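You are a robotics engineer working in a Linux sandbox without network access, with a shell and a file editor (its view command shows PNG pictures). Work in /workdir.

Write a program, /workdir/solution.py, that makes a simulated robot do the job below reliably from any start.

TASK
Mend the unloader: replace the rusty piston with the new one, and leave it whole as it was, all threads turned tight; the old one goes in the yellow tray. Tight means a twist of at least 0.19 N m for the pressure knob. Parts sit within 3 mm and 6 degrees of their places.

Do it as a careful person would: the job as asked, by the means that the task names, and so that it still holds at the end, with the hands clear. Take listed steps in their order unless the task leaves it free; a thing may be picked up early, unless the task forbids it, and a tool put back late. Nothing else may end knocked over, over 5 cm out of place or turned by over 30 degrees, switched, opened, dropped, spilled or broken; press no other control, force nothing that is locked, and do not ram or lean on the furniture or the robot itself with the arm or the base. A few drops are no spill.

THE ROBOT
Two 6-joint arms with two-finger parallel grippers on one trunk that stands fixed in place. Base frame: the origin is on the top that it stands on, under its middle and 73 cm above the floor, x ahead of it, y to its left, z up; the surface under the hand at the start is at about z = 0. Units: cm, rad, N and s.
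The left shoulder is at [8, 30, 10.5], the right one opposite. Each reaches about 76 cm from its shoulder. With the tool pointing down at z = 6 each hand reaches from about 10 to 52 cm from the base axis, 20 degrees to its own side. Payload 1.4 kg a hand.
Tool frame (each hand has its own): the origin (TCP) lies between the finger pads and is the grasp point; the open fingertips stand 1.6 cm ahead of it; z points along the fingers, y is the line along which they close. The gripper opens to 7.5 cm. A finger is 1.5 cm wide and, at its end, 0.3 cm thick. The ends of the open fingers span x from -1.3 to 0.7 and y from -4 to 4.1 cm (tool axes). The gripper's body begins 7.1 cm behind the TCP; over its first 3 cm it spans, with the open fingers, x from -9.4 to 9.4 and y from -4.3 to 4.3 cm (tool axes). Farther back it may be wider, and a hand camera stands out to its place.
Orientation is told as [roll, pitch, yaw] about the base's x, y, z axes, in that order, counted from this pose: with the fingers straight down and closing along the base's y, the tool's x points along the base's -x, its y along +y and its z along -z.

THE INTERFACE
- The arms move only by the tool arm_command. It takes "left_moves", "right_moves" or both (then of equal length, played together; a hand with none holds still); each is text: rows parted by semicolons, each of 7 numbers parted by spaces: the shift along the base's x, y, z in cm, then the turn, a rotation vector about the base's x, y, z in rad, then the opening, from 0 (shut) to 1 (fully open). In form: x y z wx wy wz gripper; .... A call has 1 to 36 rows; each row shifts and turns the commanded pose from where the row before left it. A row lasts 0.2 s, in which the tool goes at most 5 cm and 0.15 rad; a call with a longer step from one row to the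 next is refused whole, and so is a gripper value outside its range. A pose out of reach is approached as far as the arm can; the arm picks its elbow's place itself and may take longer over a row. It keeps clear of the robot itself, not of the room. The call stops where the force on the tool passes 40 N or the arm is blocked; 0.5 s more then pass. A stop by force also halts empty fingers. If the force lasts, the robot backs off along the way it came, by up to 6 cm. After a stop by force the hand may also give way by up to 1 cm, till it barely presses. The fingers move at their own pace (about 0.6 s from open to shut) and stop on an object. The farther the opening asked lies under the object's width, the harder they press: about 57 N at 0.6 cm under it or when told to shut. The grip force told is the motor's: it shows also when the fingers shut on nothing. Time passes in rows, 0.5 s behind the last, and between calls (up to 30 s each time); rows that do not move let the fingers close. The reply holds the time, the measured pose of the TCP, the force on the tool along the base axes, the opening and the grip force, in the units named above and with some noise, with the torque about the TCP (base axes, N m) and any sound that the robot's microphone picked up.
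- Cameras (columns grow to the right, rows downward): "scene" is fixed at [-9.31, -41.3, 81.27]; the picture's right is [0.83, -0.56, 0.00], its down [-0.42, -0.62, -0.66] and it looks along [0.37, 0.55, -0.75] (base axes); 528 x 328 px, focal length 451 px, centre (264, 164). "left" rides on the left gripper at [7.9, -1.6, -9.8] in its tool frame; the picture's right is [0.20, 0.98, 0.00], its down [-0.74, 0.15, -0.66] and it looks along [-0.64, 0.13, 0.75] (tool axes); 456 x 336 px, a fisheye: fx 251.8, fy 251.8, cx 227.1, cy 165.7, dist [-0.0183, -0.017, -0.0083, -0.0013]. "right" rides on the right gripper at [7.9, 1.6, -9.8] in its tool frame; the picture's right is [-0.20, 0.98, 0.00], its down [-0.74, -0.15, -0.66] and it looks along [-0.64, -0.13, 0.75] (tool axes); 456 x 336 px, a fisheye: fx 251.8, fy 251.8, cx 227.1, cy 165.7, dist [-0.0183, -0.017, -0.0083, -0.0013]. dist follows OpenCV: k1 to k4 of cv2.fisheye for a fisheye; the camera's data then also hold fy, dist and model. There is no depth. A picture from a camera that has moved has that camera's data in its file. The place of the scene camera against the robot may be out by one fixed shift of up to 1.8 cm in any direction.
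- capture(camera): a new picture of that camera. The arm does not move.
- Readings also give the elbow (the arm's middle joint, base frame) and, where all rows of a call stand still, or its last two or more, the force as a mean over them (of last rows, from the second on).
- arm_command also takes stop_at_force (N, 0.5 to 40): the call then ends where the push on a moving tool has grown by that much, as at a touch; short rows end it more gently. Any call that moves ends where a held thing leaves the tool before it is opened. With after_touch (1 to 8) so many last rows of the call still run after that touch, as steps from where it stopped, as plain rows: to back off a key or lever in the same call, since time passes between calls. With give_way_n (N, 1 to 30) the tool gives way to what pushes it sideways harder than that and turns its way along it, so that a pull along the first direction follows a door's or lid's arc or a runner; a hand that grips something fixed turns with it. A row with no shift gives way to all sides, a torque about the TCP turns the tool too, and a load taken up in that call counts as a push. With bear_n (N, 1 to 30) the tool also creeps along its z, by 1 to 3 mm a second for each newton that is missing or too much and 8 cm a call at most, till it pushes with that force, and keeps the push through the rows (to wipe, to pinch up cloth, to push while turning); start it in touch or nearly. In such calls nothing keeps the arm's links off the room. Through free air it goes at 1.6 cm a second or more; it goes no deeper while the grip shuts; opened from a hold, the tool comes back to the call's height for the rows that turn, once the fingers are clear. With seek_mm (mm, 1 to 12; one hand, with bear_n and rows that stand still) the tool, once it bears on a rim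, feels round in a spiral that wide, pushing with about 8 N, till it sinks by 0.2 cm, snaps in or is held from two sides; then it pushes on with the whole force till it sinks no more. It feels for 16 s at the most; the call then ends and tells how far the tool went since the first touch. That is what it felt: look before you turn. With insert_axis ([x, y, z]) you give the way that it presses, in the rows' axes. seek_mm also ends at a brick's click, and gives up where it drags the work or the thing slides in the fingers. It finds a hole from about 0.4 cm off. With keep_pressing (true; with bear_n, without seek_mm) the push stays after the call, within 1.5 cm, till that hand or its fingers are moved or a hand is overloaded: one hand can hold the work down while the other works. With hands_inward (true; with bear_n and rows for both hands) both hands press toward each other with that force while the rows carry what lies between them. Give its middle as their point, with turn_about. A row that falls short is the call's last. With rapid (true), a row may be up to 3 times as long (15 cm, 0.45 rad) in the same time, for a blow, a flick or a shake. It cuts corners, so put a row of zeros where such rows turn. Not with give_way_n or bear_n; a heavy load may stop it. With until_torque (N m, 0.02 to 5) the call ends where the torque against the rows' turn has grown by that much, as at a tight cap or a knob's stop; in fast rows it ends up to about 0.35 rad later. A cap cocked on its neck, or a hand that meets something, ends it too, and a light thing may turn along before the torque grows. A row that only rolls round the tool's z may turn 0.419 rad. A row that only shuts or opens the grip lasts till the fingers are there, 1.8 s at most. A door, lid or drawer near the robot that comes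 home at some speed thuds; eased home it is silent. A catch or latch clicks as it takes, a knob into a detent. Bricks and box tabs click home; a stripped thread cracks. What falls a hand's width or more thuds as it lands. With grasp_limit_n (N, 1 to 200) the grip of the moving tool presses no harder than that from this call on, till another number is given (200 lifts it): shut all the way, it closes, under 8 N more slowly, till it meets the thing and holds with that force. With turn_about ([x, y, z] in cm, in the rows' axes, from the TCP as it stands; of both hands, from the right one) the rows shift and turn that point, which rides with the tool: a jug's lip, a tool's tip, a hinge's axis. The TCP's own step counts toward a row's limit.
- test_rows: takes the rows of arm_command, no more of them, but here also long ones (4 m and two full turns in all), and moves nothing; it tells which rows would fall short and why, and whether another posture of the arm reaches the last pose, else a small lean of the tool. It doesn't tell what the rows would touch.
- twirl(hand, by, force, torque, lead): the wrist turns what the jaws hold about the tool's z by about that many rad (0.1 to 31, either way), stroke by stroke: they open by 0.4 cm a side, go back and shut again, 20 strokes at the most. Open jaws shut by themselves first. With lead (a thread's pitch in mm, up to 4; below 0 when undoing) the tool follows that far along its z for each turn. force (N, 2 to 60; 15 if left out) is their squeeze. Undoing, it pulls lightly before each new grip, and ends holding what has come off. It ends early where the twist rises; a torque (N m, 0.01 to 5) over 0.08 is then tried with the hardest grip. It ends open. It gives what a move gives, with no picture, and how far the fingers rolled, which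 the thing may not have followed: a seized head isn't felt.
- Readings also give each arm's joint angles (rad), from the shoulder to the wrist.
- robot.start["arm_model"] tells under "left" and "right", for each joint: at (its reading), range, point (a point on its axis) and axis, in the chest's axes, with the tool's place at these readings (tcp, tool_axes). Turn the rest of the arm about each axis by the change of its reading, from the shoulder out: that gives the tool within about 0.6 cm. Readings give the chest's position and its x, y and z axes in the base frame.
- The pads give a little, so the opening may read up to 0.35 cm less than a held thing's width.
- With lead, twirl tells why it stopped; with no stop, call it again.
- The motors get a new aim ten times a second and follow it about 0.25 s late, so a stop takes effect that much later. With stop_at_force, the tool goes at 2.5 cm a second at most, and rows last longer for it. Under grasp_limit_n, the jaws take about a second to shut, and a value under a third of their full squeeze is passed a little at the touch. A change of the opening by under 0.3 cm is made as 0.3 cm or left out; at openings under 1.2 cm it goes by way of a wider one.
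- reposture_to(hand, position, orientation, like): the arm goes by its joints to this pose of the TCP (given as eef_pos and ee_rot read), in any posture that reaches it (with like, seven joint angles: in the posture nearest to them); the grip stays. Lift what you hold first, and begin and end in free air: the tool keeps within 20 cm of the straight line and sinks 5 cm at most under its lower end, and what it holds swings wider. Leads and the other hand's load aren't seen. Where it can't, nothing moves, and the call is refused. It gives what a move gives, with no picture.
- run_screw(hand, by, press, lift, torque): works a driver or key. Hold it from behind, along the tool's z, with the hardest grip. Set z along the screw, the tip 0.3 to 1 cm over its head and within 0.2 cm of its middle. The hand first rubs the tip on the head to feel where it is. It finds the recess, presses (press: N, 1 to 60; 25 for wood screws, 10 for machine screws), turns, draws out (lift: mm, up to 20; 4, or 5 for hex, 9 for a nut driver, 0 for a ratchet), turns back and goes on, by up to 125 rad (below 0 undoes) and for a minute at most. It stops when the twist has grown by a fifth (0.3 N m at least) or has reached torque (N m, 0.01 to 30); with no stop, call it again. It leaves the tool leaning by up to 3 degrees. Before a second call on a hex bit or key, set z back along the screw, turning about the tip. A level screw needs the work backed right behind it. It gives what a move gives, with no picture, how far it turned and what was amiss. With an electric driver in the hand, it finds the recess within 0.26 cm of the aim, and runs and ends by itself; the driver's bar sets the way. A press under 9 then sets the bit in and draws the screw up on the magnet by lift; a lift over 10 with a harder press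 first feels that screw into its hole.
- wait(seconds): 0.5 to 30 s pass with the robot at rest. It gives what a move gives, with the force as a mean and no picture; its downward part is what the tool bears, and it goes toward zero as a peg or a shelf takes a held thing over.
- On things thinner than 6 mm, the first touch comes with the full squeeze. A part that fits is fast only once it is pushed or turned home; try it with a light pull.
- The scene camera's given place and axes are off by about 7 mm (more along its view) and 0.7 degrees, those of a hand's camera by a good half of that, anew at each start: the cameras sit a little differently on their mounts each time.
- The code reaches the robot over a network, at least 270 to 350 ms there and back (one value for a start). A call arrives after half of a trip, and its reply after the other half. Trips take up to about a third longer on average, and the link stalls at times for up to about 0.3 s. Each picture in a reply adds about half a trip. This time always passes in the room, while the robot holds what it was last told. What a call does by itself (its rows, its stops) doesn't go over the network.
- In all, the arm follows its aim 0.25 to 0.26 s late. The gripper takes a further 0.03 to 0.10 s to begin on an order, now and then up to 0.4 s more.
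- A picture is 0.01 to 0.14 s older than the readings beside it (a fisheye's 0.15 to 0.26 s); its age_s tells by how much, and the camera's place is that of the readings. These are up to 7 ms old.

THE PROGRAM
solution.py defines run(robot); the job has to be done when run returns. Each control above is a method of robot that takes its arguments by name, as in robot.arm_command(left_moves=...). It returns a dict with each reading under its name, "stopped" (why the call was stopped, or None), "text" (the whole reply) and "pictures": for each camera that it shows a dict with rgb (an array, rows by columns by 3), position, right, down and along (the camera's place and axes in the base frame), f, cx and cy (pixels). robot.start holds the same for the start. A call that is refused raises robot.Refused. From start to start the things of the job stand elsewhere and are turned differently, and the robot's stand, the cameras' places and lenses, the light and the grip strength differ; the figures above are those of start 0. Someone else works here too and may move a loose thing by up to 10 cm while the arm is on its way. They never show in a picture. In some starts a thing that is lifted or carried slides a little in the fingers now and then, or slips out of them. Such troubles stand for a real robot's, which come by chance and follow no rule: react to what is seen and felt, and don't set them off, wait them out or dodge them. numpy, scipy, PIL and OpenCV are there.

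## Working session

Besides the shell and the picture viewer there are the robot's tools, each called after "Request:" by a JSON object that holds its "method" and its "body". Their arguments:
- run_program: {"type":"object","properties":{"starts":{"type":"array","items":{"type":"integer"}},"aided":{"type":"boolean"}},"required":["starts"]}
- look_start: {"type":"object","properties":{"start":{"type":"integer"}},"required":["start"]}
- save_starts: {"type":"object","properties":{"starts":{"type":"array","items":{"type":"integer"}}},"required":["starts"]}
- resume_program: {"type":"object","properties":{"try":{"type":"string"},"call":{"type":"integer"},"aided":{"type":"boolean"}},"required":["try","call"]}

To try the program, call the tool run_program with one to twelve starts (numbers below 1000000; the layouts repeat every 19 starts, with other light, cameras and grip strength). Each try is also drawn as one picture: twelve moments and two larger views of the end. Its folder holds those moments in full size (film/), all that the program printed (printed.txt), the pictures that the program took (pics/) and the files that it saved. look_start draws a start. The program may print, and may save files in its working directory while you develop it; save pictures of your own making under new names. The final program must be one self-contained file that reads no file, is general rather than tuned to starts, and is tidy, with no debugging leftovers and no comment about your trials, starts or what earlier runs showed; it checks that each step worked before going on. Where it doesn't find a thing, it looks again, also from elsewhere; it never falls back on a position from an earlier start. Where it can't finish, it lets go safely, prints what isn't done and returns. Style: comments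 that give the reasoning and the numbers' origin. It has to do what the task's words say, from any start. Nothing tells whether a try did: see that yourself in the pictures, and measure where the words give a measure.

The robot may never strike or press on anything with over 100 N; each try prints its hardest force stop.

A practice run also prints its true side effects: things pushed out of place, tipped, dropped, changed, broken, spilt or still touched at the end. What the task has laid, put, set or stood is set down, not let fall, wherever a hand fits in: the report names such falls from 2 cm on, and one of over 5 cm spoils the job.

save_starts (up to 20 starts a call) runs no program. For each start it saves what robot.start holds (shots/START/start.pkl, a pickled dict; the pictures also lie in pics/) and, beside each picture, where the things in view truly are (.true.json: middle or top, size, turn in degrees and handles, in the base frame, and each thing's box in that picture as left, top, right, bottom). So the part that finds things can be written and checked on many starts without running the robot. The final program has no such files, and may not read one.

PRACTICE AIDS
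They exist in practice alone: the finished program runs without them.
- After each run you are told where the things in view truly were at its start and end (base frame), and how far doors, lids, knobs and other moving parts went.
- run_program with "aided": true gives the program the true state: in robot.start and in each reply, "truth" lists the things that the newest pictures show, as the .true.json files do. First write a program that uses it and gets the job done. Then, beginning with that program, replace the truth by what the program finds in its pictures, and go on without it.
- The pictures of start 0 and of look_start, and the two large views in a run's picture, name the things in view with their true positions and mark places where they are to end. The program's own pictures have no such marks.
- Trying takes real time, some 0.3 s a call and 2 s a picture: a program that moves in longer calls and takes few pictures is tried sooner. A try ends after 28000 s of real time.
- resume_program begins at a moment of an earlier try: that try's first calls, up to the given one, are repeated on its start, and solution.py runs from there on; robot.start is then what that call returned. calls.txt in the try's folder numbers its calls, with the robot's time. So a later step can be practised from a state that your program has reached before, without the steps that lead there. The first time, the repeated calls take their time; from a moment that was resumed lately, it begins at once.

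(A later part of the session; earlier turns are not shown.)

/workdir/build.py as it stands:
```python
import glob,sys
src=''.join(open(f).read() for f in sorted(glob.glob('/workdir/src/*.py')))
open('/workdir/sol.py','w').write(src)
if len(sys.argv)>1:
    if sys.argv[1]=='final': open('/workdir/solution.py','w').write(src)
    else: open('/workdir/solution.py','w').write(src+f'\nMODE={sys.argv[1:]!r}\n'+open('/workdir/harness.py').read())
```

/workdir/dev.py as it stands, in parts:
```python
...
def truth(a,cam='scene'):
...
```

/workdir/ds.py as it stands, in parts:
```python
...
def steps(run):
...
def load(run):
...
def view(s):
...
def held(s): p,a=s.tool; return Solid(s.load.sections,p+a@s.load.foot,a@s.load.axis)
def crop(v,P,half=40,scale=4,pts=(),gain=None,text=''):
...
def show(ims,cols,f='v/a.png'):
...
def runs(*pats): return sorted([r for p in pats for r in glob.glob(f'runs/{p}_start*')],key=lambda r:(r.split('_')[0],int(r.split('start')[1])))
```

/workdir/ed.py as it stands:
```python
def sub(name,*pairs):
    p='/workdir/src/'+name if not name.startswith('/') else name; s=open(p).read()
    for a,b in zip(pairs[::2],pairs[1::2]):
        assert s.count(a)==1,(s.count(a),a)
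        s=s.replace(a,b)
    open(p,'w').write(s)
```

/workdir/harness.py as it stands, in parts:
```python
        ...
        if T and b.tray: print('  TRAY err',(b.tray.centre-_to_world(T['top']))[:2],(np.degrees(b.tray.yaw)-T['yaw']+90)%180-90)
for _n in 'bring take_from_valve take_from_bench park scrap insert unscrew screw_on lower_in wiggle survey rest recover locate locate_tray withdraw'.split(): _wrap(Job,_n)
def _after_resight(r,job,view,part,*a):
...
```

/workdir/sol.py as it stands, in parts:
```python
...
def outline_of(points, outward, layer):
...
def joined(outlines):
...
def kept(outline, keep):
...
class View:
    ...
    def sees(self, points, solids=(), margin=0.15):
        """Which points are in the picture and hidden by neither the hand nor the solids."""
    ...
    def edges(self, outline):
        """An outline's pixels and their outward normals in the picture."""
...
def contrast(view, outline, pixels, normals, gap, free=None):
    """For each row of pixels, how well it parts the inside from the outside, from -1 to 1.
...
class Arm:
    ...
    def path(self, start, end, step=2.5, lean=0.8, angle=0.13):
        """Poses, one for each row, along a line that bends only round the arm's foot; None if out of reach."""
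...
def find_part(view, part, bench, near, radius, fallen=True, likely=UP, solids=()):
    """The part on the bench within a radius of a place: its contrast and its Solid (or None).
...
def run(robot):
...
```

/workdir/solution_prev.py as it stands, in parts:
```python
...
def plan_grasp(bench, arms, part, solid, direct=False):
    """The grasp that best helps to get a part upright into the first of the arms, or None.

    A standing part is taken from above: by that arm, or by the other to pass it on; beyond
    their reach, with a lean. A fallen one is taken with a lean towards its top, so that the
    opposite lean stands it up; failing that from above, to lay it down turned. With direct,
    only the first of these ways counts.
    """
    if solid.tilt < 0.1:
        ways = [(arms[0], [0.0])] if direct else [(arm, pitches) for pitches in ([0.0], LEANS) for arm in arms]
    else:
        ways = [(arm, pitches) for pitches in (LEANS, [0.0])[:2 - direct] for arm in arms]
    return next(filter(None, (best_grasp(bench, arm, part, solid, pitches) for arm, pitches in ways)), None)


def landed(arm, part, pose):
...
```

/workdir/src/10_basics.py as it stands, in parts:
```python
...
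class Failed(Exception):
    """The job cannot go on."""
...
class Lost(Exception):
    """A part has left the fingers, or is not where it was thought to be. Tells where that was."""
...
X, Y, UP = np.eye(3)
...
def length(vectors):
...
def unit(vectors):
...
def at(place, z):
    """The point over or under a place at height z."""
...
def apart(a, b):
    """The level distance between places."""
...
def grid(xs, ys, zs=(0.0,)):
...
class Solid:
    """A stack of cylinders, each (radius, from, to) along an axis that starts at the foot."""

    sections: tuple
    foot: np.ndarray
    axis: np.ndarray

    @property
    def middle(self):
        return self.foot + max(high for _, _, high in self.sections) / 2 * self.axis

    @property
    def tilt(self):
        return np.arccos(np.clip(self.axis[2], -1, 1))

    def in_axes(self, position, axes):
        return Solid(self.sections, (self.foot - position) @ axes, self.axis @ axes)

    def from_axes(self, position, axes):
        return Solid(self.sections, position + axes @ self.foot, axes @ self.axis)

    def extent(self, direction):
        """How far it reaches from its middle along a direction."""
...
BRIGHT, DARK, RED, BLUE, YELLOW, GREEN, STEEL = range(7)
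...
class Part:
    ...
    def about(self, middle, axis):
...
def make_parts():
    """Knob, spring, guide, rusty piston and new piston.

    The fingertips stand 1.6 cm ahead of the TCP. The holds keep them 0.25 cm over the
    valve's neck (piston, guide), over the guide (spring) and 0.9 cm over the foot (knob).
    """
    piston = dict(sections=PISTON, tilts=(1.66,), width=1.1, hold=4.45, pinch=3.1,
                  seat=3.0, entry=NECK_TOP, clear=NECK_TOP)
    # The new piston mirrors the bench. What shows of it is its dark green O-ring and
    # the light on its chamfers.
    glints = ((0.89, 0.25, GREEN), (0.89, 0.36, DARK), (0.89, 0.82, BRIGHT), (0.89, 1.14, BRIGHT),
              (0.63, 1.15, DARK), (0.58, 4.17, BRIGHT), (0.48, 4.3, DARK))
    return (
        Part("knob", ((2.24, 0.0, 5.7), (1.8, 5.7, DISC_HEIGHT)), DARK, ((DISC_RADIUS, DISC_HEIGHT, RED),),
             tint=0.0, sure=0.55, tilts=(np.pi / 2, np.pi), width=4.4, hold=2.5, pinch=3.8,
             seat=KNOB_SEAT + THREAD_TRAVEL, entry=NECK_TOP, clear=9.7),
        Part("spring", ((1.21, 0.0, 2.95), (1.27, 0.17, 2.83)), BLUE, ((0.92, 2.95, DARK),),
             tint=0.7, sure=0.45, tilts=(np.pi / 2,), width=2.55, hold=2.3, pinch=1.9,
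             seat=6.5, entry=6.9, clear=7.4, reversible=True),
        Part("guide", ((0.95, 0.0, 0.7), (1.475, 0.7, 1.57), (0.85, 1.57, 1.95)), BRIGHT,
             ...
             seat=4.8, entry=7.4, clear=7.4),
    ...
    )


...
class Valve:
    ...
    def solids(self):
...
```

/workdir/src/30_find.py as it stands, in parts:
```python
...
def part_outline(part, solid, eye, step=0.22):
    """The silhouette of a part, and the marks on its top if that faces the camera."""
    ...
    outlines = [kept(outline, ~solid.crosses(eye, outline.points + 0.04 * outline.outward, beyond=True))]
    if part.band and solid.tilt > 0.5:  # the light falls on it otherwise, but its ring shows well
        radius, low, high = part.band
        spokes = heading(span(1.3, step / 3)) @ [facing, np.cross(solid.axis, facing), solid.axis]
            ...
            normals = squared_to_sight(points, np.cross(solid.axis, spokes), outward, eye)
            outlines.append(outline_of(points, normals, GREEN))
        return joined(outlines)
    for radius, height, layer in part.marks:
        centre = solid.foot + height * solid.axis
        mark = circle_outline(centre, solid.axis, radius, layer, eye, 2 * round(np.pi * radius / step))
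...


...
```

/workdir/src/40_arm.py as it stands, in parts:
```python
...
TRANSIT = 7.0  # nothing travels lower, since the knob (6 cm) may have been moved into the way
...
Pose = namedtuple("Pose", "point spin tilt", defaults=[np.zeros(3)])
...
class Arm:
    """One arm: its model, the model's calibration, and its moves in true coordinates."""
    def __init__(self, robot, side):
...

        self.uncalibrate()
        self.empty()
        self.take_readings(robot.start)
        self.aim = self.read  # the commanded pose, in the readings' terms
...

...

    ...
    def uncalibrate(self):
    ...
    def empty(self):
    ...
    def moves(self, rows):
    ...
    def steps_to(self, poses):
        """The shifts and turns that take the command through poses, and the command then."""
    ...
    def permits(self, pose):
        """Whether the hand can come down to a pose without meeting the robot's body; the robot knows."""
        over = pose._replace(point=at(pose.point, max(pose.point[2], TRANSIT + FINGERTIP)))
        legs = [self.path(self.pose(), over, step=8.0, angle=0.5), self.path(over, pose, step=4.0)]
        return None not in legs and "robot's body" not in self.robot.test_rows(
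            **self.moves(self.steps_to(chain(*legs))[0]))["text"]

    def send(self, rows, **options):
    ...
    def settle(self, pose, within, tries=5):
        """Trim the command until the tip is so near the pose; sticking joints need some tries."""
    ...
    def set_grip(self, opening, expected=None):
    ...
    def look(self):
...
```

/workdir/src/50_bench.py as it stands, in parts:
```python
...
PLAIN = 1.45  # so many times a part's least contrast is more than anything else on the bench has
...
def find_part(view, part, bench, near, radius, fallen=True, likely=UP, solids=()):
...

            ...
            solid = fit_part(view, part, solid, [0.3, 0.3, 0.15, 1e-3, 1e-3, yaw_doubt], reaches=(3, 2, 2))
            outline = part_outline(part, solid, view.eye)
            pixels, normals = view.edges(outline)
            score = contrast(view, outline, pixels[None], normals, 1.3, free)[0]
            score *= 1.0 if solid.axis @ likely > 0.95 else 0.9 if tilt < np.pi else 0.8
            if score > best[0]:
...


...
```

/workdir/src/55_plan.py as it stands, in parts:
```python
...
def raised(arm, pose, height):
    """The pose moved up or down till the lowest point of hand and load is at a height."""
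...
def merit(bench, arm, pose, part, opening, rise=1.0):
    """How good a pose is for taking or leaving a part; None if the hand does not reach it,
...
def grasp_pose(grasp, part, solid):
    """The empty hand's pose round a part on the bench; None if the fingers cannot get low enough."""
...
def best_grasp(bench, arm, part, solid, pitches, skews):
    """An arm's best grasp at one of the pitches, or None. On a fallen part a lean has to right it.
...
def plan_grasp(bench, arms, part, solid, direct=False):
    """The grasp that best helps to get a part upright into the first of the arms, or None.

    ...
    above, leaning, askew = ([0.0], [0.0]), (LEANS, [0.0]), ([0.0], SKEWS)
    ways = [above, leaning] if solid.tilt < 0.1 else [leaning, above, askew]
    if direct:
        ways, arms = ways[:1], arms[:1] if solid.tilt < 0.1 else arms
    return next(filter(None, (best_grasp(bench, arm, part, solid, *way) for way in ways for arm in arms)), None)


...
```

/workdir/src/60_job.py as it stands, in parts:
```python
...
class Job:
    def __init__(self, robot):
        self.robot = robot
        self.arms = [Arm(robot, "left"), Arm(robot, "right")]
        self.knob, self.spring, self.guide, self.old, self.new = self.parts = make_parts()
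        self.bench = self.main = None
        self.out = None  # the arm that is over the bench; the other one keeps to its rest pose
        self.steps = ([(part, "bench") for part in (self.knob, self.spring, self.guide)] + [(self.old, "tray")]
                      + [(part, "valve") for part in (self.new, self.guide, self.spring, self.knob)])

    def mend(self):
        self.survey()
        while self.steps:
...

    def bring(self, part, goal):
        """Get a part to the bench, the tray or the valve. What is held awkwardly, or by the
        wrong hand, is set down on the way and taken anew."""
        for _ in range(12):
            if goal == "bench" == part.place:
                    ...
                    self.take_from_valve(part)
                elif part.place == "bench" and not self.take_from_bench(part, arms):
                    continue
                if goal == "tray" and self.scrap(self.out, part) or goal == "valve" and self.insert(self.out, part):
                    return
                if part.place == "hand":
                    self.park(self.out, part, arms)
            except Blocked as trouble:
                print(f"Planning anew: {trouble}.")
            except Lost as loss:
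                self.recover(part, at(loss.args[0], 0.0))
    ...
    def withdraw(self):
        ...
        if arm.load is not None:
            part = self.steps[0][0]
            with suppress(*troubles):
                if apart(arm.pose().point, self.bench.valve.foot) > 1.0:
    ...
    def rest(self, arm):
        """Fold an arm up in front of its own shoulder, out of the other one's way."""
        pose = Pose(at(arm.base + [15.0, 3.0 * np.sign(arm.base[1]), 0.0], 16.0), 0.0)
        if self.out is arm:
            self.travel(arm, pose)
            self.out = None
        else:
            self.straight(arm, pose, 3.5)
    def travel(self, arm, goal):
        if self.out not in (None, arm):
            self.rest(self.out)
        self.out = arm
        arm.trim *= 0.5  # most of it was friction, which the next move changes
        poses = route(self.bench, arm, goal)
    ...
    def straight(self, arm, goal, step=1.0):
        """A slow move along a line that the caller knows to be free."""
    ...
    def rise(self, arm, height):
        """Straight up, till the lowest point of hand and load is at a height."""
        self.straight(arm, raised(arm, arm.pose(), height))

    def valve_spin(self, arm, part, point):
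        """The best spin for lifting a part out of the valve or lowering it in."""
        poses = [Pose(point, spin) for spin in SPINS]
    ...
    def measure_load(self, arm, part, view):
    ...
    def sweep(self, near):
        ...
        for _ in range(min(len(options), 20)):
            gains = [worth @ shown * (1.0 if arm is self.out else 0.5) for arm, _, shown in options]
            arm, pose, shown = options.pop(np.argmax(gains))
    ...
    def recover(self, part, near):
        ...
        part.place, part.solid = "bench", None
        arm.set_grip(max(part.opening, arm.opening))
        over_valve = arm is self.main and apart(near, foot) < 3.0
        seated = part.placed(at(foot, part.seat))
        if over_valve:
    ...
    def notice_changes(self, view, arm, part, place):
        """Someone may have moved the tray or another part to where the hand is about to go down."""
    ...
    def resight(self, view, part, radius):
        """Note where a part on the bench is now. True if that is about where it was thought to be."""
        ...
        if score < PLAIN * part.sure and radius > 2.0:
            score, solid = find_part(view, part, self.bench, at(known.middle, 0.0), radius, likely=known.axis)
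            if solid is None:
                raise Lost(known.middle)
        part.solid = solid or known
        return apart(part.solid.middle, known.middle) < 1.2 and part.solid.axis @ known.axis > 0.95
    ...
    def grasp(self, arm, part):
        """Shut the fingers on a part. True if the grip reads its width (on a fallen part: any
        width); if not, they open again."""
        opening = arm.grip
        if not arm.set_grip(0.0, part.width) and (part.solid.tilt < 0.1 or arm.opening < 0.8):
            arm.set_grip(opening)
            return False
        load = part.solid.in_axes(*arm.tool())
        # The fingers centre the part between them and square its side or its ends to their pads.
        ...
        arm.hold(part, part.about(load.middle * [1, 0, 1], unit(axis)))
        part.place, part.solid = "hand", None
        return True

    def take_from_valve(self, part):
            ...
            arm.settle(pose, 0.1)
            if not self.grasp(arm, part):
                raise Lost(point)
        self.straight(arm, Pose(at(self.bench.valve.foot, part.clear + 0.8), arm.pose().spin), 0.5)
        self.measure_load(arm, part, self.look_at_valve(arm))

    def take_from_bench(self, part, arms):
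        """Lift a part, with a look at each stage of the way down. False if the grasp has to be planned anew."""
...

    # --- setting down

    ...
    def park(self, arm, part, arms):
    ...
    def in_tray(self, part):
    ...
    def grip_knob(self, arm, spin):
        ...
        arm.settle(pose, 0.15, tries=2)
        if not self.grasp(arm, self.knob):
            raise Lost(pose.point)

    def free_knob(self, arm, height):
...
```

View /workdir/v/a.png

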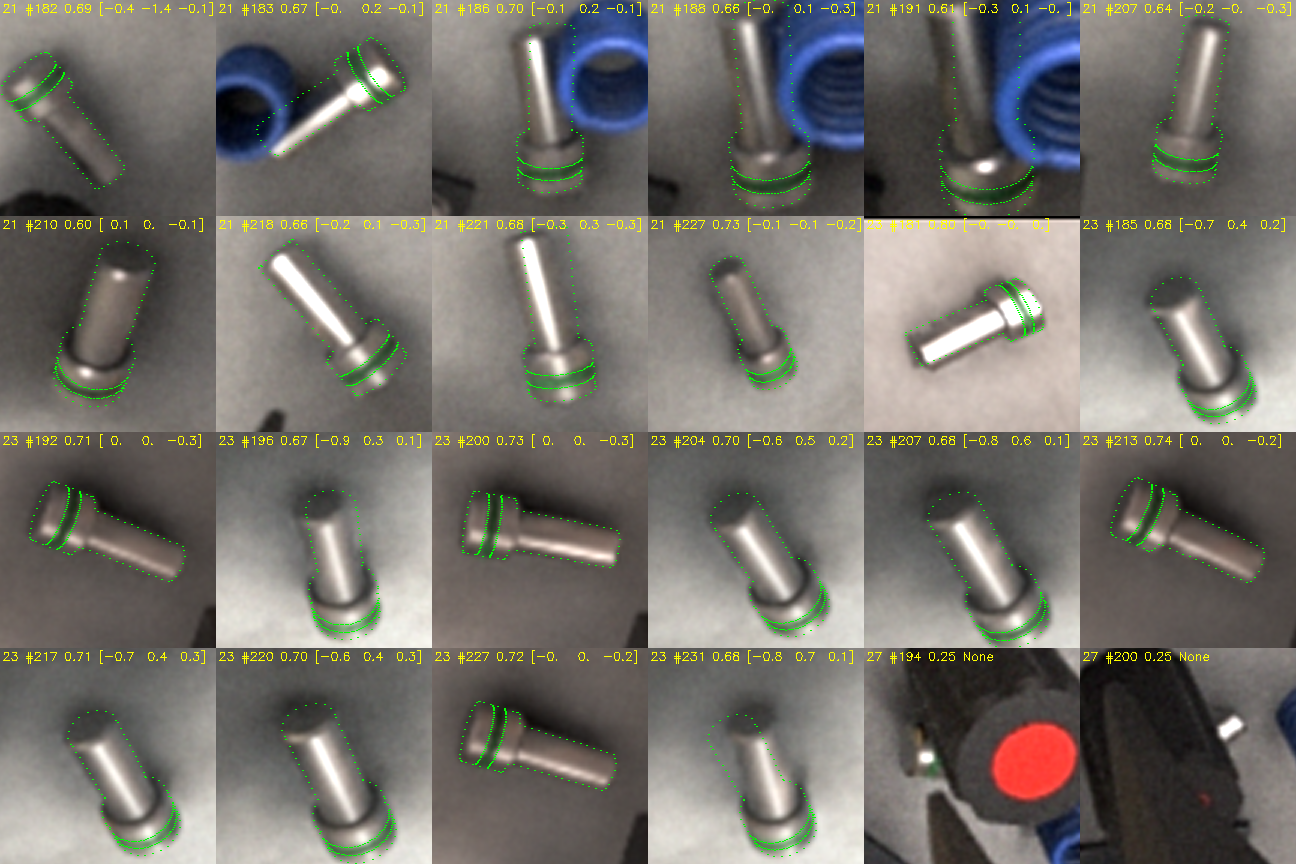

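```bash
cd /workdir && cat t28.py; cat > t44.py <<'E'
# attitude confusion + accuracy for the new piston
from ds import *
import sys,pickle,os
def data():
    if os.path.exists('/tmp/np.pkl'): return pickle.load(open('/tmp/np.pkl','rb'))
    out=[]
    for r in runs('021','023','024','029','030'):
        for s in load(r):
            t=s.truth.get('new piston'); p=s.parts['new piston']
            if t and s.side and p.place=='bench' and s.raw['bench'] and not s.step.startswith('survey') and t[0][2]<2.6:
                v=view(s)
                if v.sees(t[0]+grid([0],[0],[-1.5,0,1.5]),s.bench.solids(without=p)+([held(s)] if s.load else [])).all() and length(t[0]-v.eye)<26 and s.load is None: out.append(s)
    pickle.dump(out,open('/tmp/np.pkl','wb')); return out
if __name__=='__main__':
  R=[]
  for s in data():
    v=view(s); p={q.name:q for q in make_parts()}['new piston']; s.bench.parts=[q for q in s.bench.parts if q.name!='new piston']; t=s.truth['new piston']
    a=find_part(v,p,s.bench,at(t[0],0),2.,fallen=False); b=find_part(v,p,s.bench,at(t[0],0),2.)
    e=(a[1].middle-t[0]) if a[1] else np.full(3,np.nan)
    R.append([t[1]>45,a[0],b[0],b[1] is not None and b[1].tilt>.5,*e,unit(v.eye-t[0])[2]])
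  R=np.array(R,float); U=R[R[:,0]==0]; L=R[R[:,0]==1]
  print('upright',len(U),'score pct',np.percentile(U[:,1],[0,5,25,50,75]),'taken for lying',U[:,3].sum(),'err med',np.nanmedian(length(U[:,4:6])),'90%',np.nanpercentile(length(U[:,4:6]),90))
  print(U[U[:,3]==1][:,[1,2,7]].T)
  print('lying',len(L),'score',np.percentile(L[:,2],[0,10,50]),'as upright',np.percentile(L[:,1],[50,90,100]),'taken for upright',(L[:,3]==0).sum())
  print(L[L[:,3]==0][:,[1,2,7]].T)
E
python t44.py
```

```text
from t21 import *
HH={'new piston':2.2,'rusty piston':2.2,'spring':1.6,'guide':1.05,'knob':3.}
rng=np.random.default_rng(0)
for name in sys.argv[1:]:
    D=[d for d in samples(name,runs('020','021')) if d[1]=='hover']
    for mode in ('same','slid'):
        E=[];SL=[]
        for s,_,c in D:
            v=view(s); p=[q for q in make_parts() if q.name==name][0]; A=s.tool[1]; foot=c-HH[name]*UP
            d=rng.normal(size=3)*[.1,0,.12]; pitch=0
            if mode=='slid': d=d+[0,0,-rng.uniform(.4,1.2)]
            ax=turn(pitch*A[:,1])@UP
            f=find_load(v,p,p.placed(c+A@d-HH[name]*ax,ax),A); sl=0
            E.append([*((f.foot-foot)@A),np.degrees(f.axis@A[:,0]-UP@A[:,0])]); SL.append(sl)
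        E=np.array(E); print(name,mode,len(E),'slid',np.mean(SL).round(2),'median',np.median(E,0),'sd',E.std(0),'max',abs(E).max(0))
upright 144 score pct [0.27 0.35 0.42 0.47 0.54] taken for lying 1.0 err med 0.2774757592541012 90% 0.6593244252084124
[[0.37]
 [0.4 ]
 [0.66]]
lying 34 score [0.34 0.43 0.68] as upright [0.25 0.3  0.33] taken for upright 0
[]
```

```bash
cd /workdir && python t28.py "new piston"; cp src/30_find.py /tmp/30.bak; cp src/10_basics.py /tmp/10.bak; python - <<'E'
from ed import sub
sub('30_find.py','''    if part.band and solid.tilt > 0.5:  # the light falls on it otherwise, but its ring shows well
''','''    if part.band:
''','''            outlines.append(outline_of(points, normals, GREEN))
        return joined(outlines)
    for radius, height, layer in part.marks:
''','''            outlines.append(kept(outline_of(points, normals, GREEN), (spokes * unit(eye - points)).sum(1) > 0.1))
    for radius, height, layer in part.marks if solid.tilt < 0.5 or not part.band else ():
''')
sub('10_basics.py','(0.89, 0.25, GREEN), ','')
E
python build.py; python t44.py;  python t28.py "new piston"; python t30.py | tail -15
```

```text
new piston same 24 slid 0.0 median [ 0.01  0.    0.01 -0.04] sd [0.05 0.03 0.07 0.3 ] max [0.11 0.09 0.22 0.68]
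new piston slid 24 slid 0.0 median [ 0.02 -0.   -0.02  0.14] sd [0.08 0.03 0.16 0.35] max [0.23 0.08 0.4  0.73]
upright 144 score pct [0.25 0.3  0.4  0.47 0.54] taken for lying 4.0 err med 0.2686296187210969 90% 0.6195533550753626
[[0.25 0.27 0.28 0.33]
 [0.26 0.4  0.34 0.37]
 [0.81 0.66 0.65 0.96]]
lying 34 score [0.38 0.53 0.68] as upright [0.25 0.25 0.35] taken for upright 0
[]
new piston same 24 slid 0.0 median [ 0.02 -0.    0.01 -0.14] sd [0.04 0.03 0.06 0.29] max [0.1  0.08 0.2  0.75]
new piston slid 24 slid 0.0 median [ 0.02 -0.01 -0.01 -0.02] sd [0.09 0.03 0.19 0.41] max [0.23 0.07 0.46 0.89]Traceback (most recent call last):
  File "/workdir/t30.py", line 3, in <module>
    for r in runs(*sys.argv[1].split(',')):
                   ~~~~~~~~^^^
IndexError: list index out of range
```

```bash
cd /workdir && cp /tmp/30.bak src/30_find.py; cp /tmp/10.bak src/10_basics.py; python - <<'E'
from ed import sub
sub('30_find.py','''            outlines.append(outline_of(points, normals, GREEN))
''','''            outlines.append(kept(outline_of(points, normals, GREEN), (spokes * (eye - points)).sum(1) > 0))
''')
E
python build.py; python t44.py; cat > t45.py <<'E'
# false positives for a fallen part where it is not
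from ds import *
import sys
rng=np.random.default_rng(1)
name=sys.argv[1]; S_=[]
for r in runs('021','029','030'):
    D=[s for s in load(r) if s.side and s.load is None and s.parts[name].place=='valve' and s.step.startswith('take_from_bench')]
    S_+= [D[i] for i in rng.permutation(len(D))[:2]]
ims=[];sc=[]
for s in S_:
    v=view(s); p={q.name:q for q in make_parts()}[name]
    a=find_part(v,p,s.bench,at(v.eye,0),24.); sc.append(a[0])
    if a[1]: ims.append(crop(v,a[1].middle,36,3,[part_outline(p,a[1],v.eye).points],gain=130/np.median(v.rgb),text=f'{s.run[-2:]} #{s.n} {a[0]:.2f} {np.degrees(a[1].tilt):.0f}'))
print(np.sort(sc)); show(ims[:18],6)
E
time python t45.py "new piston"
```

```text
upright 144 score pct [0.27 0.35 0.42 0.47 0.54] taken for lying 1.0 err med 0.2774757592541012 90% 0.6593244252084124
[[0.37]
 [0.4 ]
 [0.66]]
lying 34 score [0.34 0.43 0.68] as upright [0.25 0.3  0.33] taken for upright 0
[]
[0.25 0.25 0.25 0.25 0.25 0.25 0.25 0.25 0.25 0.25 0.25 0.25 0.27 0.3 ]
real	1m48.257s
user	1m48.720s
sys	0m0.618s
```

View /workdir/v/a.png

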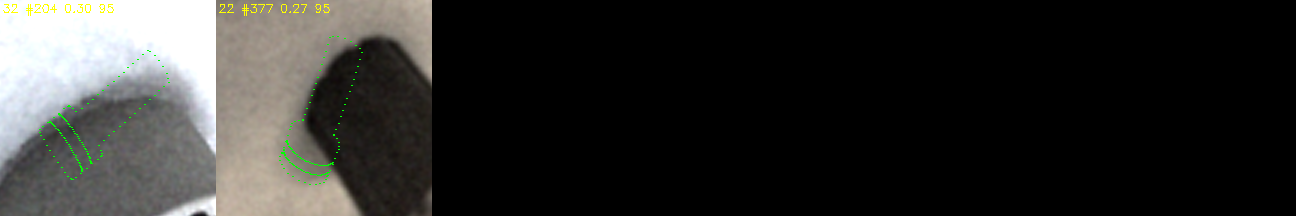

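```bash
cd /workdir && cp /tmp/30.bak src/30_find.py && python - <<'E'
from ed import sub
sub('40_arm.py','''        self.uncalibrate()
        self.empty()
''','''        self.other = None
        self.out = False  # only one arm is over the bench; the other keeps to its rest pose
        self.uncalibrate()
        self.empty()
''','''        """Whether the hand can come down to a pose without meeting the robot's body; the robot knows."""
''','''        """Whether the hand can come down to a pose without meeting the robot itself; the robot knows."""
''','''        return None not in legs and "robot's body" not in self.robot.test_rows(
            **self.moves(self.steps_to(chain(*legs))[0]))["text"]
''','''        if None in legs:
            return False
        answer = self.robot.test_rows(**self.moves(self.steps_to(chain(*legs))[0]))["text"]
        return ("robot's body" if self.other.out else "would meet") not in answer  # that one will make way
''')
sub('50_bench.py','''            outline = part_outline(part, solid, view.eye)
            pixels, normals = view.edges(outline)
            score = contrast(view, outline, pixels[None], normals, 1.3, free)[0]
''','''            if part.reversible and solid.axis @ likely < -0.5:
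                solid = part.about(solid.middle, -solid.axis)
            outline = part_outline(part, solid, view.eye)
            pixels, normals = view.edges(outline)
            score = contrast(view, outline, pixels[None], normals, 1.3, free)[0]
''')
sub('55_plan.py','''    ways = [above, leaning] if solid.tilt < 0.1 else [leaning, above, askew]
    if direct:
        ways, arms = ways[:1], arms[:1] if solid.tilt < 0.1 else arms
    return next(filter(None, (best_grasp(bench, arm, part, solid, *way) for way in ways for arm in arms)), None)
''','''    if solid.tilt < 0.1:
        ways, arms = [above, leaning], arms[:1] if direct else arms
    else:
        ways, arms = [leaning, above, askew], sorted(arms, key=lambda arm: apart(arm.base, solid.middle))
    return next(filter(None, (best_grasp(bench, arm, part, solid, *way)
                              for way in ways[:1 if direct else None] for arm in arms)), None)
''')
s=open('src/60_job.py').read()
a=s.index('    def take_from_bench('); b=s.index('    # --- setting down')
s=s[:a]+'''    def aim(self, grasp, part):
        """Look, and give the grasp's pose as it then is; None if it has to be planned anew."""
        view = self.look(grasp.arm)
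        if not self.resight(view, part, 12.0):
            return None
        self.notice_changes(view, grasp.arm, part, part.solid.middle)
        pose = grasp_pose(grasp, part, part.solid)
        return pose if pose and merit(self.bench, grasp.arm, pose, part, grasp.opening) is not None else None

    def take_from_bench(self, grasp, part):
        """Lift a part, with a look at each stage of the way down. False if the grasp has to be planned anew."""
        arm, pose = grasp.arm, grasp_pose(grasp, part, part.solid)
        # With its camera's side low the hand looks along the bench, which tells no distances.
        sighted = grasp.pitch <= 0
        arm.grip = grasp.opening
        self.travel(arm, raised(arm, pose if sighted else Pose(pose.point, pose.spin), TRANSIT + 0.5))
        if not (pose := self.aim(grasp, part)):
            return False
        self.travel(arm, raised(arm, pose, part.solid.middle[2] + part.solid.extent(UP) + 1.0))
        if sighted and not (pose := self.aim(grasp, part)):
            return False
        self.straight(arm, pose)
        arm.settle(pose, 0.15)
        if sighted and not self.resight(self.look(arm), part, 2.0):
            return False
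        arm.settle(grasp_pose(grasp, part, part.solid) or pose, 0.12)
        self.grasp(arm, part)
        self.rise(arm, 2.5)
        self.measure_load(arm, part, self.look(arm))
        return True

    def make_room(self, part):
        """Move the nearest other part away from one that no hand can get at."""
        others = [other for other in self.parts if other.place == "bench" and other is not part
                  and apart(other.solid.middle, part.solid.middle) < 7.0 and not self.in_tray(other)]
        if not others:
            raise Failed(f"no hand can get at the {part.name}")
        self.bring(min(others, key=lambda other: apart(other.solid.middle, part.solid.middle)), "side")

'''+s[b:]
open('src/60_job.py','w').write(s)
sub('60_job.py','''        self.arms = [Arm(robot, "left"), Arm(robot, "right")]
''','''        left, right = self.arms = Arm(robot, "left"), Arm(robot, "right")
        left.other, right.other = right, left
''','''        self.out = None  # the arm that is over the bench; the other one keeps to its rest pose
''','','''    def mend(self):
''','''    @property
    def out(self):
        return next((arm for arm in self.arms if arm.out), None)

    def mend(self):
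''','''        """Get a part to the bench, the tray or the valve. What is held awkwardly, or by the
        wrong hand, is set down on the way and taken anew."""
''','''        """Get a part to the bench, the tray or the valve, or just to the side. What is held
        awkwardly, or by the wrong hand, is set down on the way and taken anew."""
''','''                elif part.place == "bench" and not self.take_from_bench(part, arms):
                    continue
''','''                elif part.place == "bench":
                    grasp = plan_grasp(self.bench, arms, part, part.solid)
                    if grasp is None and goal != "side":
                        self.make_room(part)
                    if grasp is None or not self.take_from_bench(grasp, part):
                        continue
''','''                    self.park(self.out, part, arms)
            except''','''                    self.park(self.out, part, arms)
                if goal == "side":
                    return
            except''','''            part = self.steps[0][0]
''','''            part = next(part for part in self.parts if part.place == "hand")
''','''        if self.out is arm:
            self.travel(arm, pose)
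            self.out = None
''','''        if arm.out:
            self.travel(arm, pose)
            arm.out = False
''','''        if self.out not in (None, arm):
            self.rest(self.out)
        self.out = arm
''','''        if arm.other.out:
            self.rest(arm.other)
        arm.out = True
''','''(1.0 if arm is self.out else 0.5)''','''(1.0 if arm.out else 0.5)''',
'''            score, solid = find_part(view, part, self.bench, at(known.middle, 0.0), radius, likely=known.axis)
            if solid is None:
                raise Lost(known.middle)
''','''            score, farther = find_part(view, part, self.bench, at(known.middle, 0.0), radius, likely=known.axis)
            solid = farther if score > PLAIN * part.sure else solid
            if solid is None:
                raise Lost(known.middle)
''','''        """Shut the fingers on a part. True if the grip reads its width (on a fallen part: any
        width); if not, they open again."""
''','''        """Shut the fingers on a part. The grip has to read its width; on a fallen part, any width."""
''','''            arm.set_grip(opening)
            return False
''','''            arm.set_grip(opening)
            raise Lost(part.solid.middle)
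''','''        part.place, part.solid = "hand", None
        return True
''','''        part.place, part.solid = "hand", None
''','''            if not self.grasp(arm, part):
                raise Lost(point)
''','''            self.grasp(arm, part)
''','''        if not self.grasp(arm, self.knob):
            raise Lost(pose.point)
''','''        self.grasp(arm, self.knob)
''')
sub('/workdir/harness.py','locate_tray withdraw','locate_tray withdraw make_room')
E
python build.py dev 22:spring:valve:0.9 21:new:valve:0.9 23:new:valve:0.9 25:new:valve:0.9,spring:valve:0.9 26:new:valve:0.9 27:new:valve:0.9 28:rusty:tray:0.9,spring:valve:0.9 29:new:valve:0.9,guide:bench:0.9; sed -n 1,75p src/60_job.py
```

```text
# ------------------------------------------------------------------------------ the job

TIGHT = 0.5  # N m read at the wrist: the 0.19 asked for, plus the joint's friction, plus margin


class Job:
    def __init__(self, robot):
        self.robot = robot
        left, right = self.arms = Arm(robot, "left"), Arm(robot, "right")
        left.other, right.other = right, left
        self.knob, self.spring, self.guide, self.old, self.new = self.parts = make_parts()
        self.bench = self.main = None
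        self.steps = ([(part, "bench") for part in (self.knob, self.spring, self.guide)] + [(self.old, "tray")]
                      + [(part, "valve") for part in (self.new, self.guide, self.spring, self.knob)])

    @property
    def out(self):
        return next((arm for arm in self.arms if arm.out), None)

    def mend(self):
        self.survey()
        while self.steps:
            self.bring(*self.steps[0])
            self.steps.pop(0)

    def bring(self, part, goal):
        """Get a part to the bench, the tray or the valve, or just to the side. What is held
        awkwardly, or by the wrong hand, is set down on the way and taken anew."""
        for _ in range(12):
            if goal == "bench" == part.place:
                return
            target = self.bench.tray.centre if goal == "tray" else self.bench.valve.foot
            arms = sorted(self.arms, key=lambda arm: apart(arm.base, target))
            if goal == "tray" and self.in_tray(part) and not plan_grasp(self.bench, arms, part, part.solid, direct=True):
                return  # it has fallen in by itself, where the fingers hardly fit
            try:
                if part.place == "valve":
                    self.take_from_valve(part)
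                elif part.place == "bench":
                    grasp = plan_grasp(self.bench, arms, part, part.solid)
                    if grasp is None and goal != "side":
                        self.make_room(part)
                    if grasp is None or not self.take_from_bench(grasp, part):
                        continue
                if goal == "tray" and self.scrap(self.out, part) or goal == "valve" and self.insert(self.out, part):
                    return
                if part.place == "hand":
                    self.park(self.out, part, arms)
                if goal == "side":
                    return
            except Blocked as trouble:
                print(f"Planning anew: {trouble}.")
            except Lost as loss:
                self.recover(part, at(loss.args[0], 0.0))
        raise Failed(f"the {part.name} does not get to the {goal}")

    def withdraw(self):
        """Set down whatever a hand still holds, and get the hands clear."""
        arm, troubles = self.out, (Failed, Lost, self.robot.Refused)
        if arm is None:
            return
        if arm.load is not None:
            part = next(part for part in self.parts if part.place == "hand")
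            with suppress(*troubles):
                if apart(arm.pose().point, self.bench.valve.foot) > 1.0:
                    self.park(arm, part, [arm])
            with suppress(*troubles):
                if arm.load is not None:
                    self.press_down(arm, arm.pose(), -0.8)
                    self.let_go(arm, part, "bench")
        with suppress(*troubles):
            self.rest(arm)
```

```bash
cd /workdir && python - <<'E'
from ed import sub
sub('60_job.py','''        """Straight up, till the lowest point of hand and load is at a height."""
        self.straight(arm, raised(arm, arm.pose(), height))
''','''        """Straight up, till the lowest point of hand and load is at a height."""
        goal = raised(arm, arm.pose(), height)
        if goal.point[2] > arm.pose().point[2]:
            self.straight(arm, goal)
''','''        arm.set_grip(max(part.opening, arm.opening))
''','''        arm.set_grip(max(part.opening, arm.opening))
        self.rise(arm, TRANSIT)
''','''            if goal == "tray" and self.in_tray(part) and not plan_grasp(self.bench, arms, part, part.solid, direct=True):
''','''            if goal == "tray" and self.in_tray(part) and not plan_grasp(self.bench, arms, part, part.solid, True):
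''')
E
python build.py dev 22:spring:valve:0.9 21:new:valve:0.9 23:new:valve:0.9 25:new:valve:0.9,spring:valve:0.9 26:new:valve:0.9 27:new:valve:0.9 28:rusty:tray:0.9,spring:valve:0.9 29:new:valve:0.9,guide:bench:0.9
```

```text
(no output)
```

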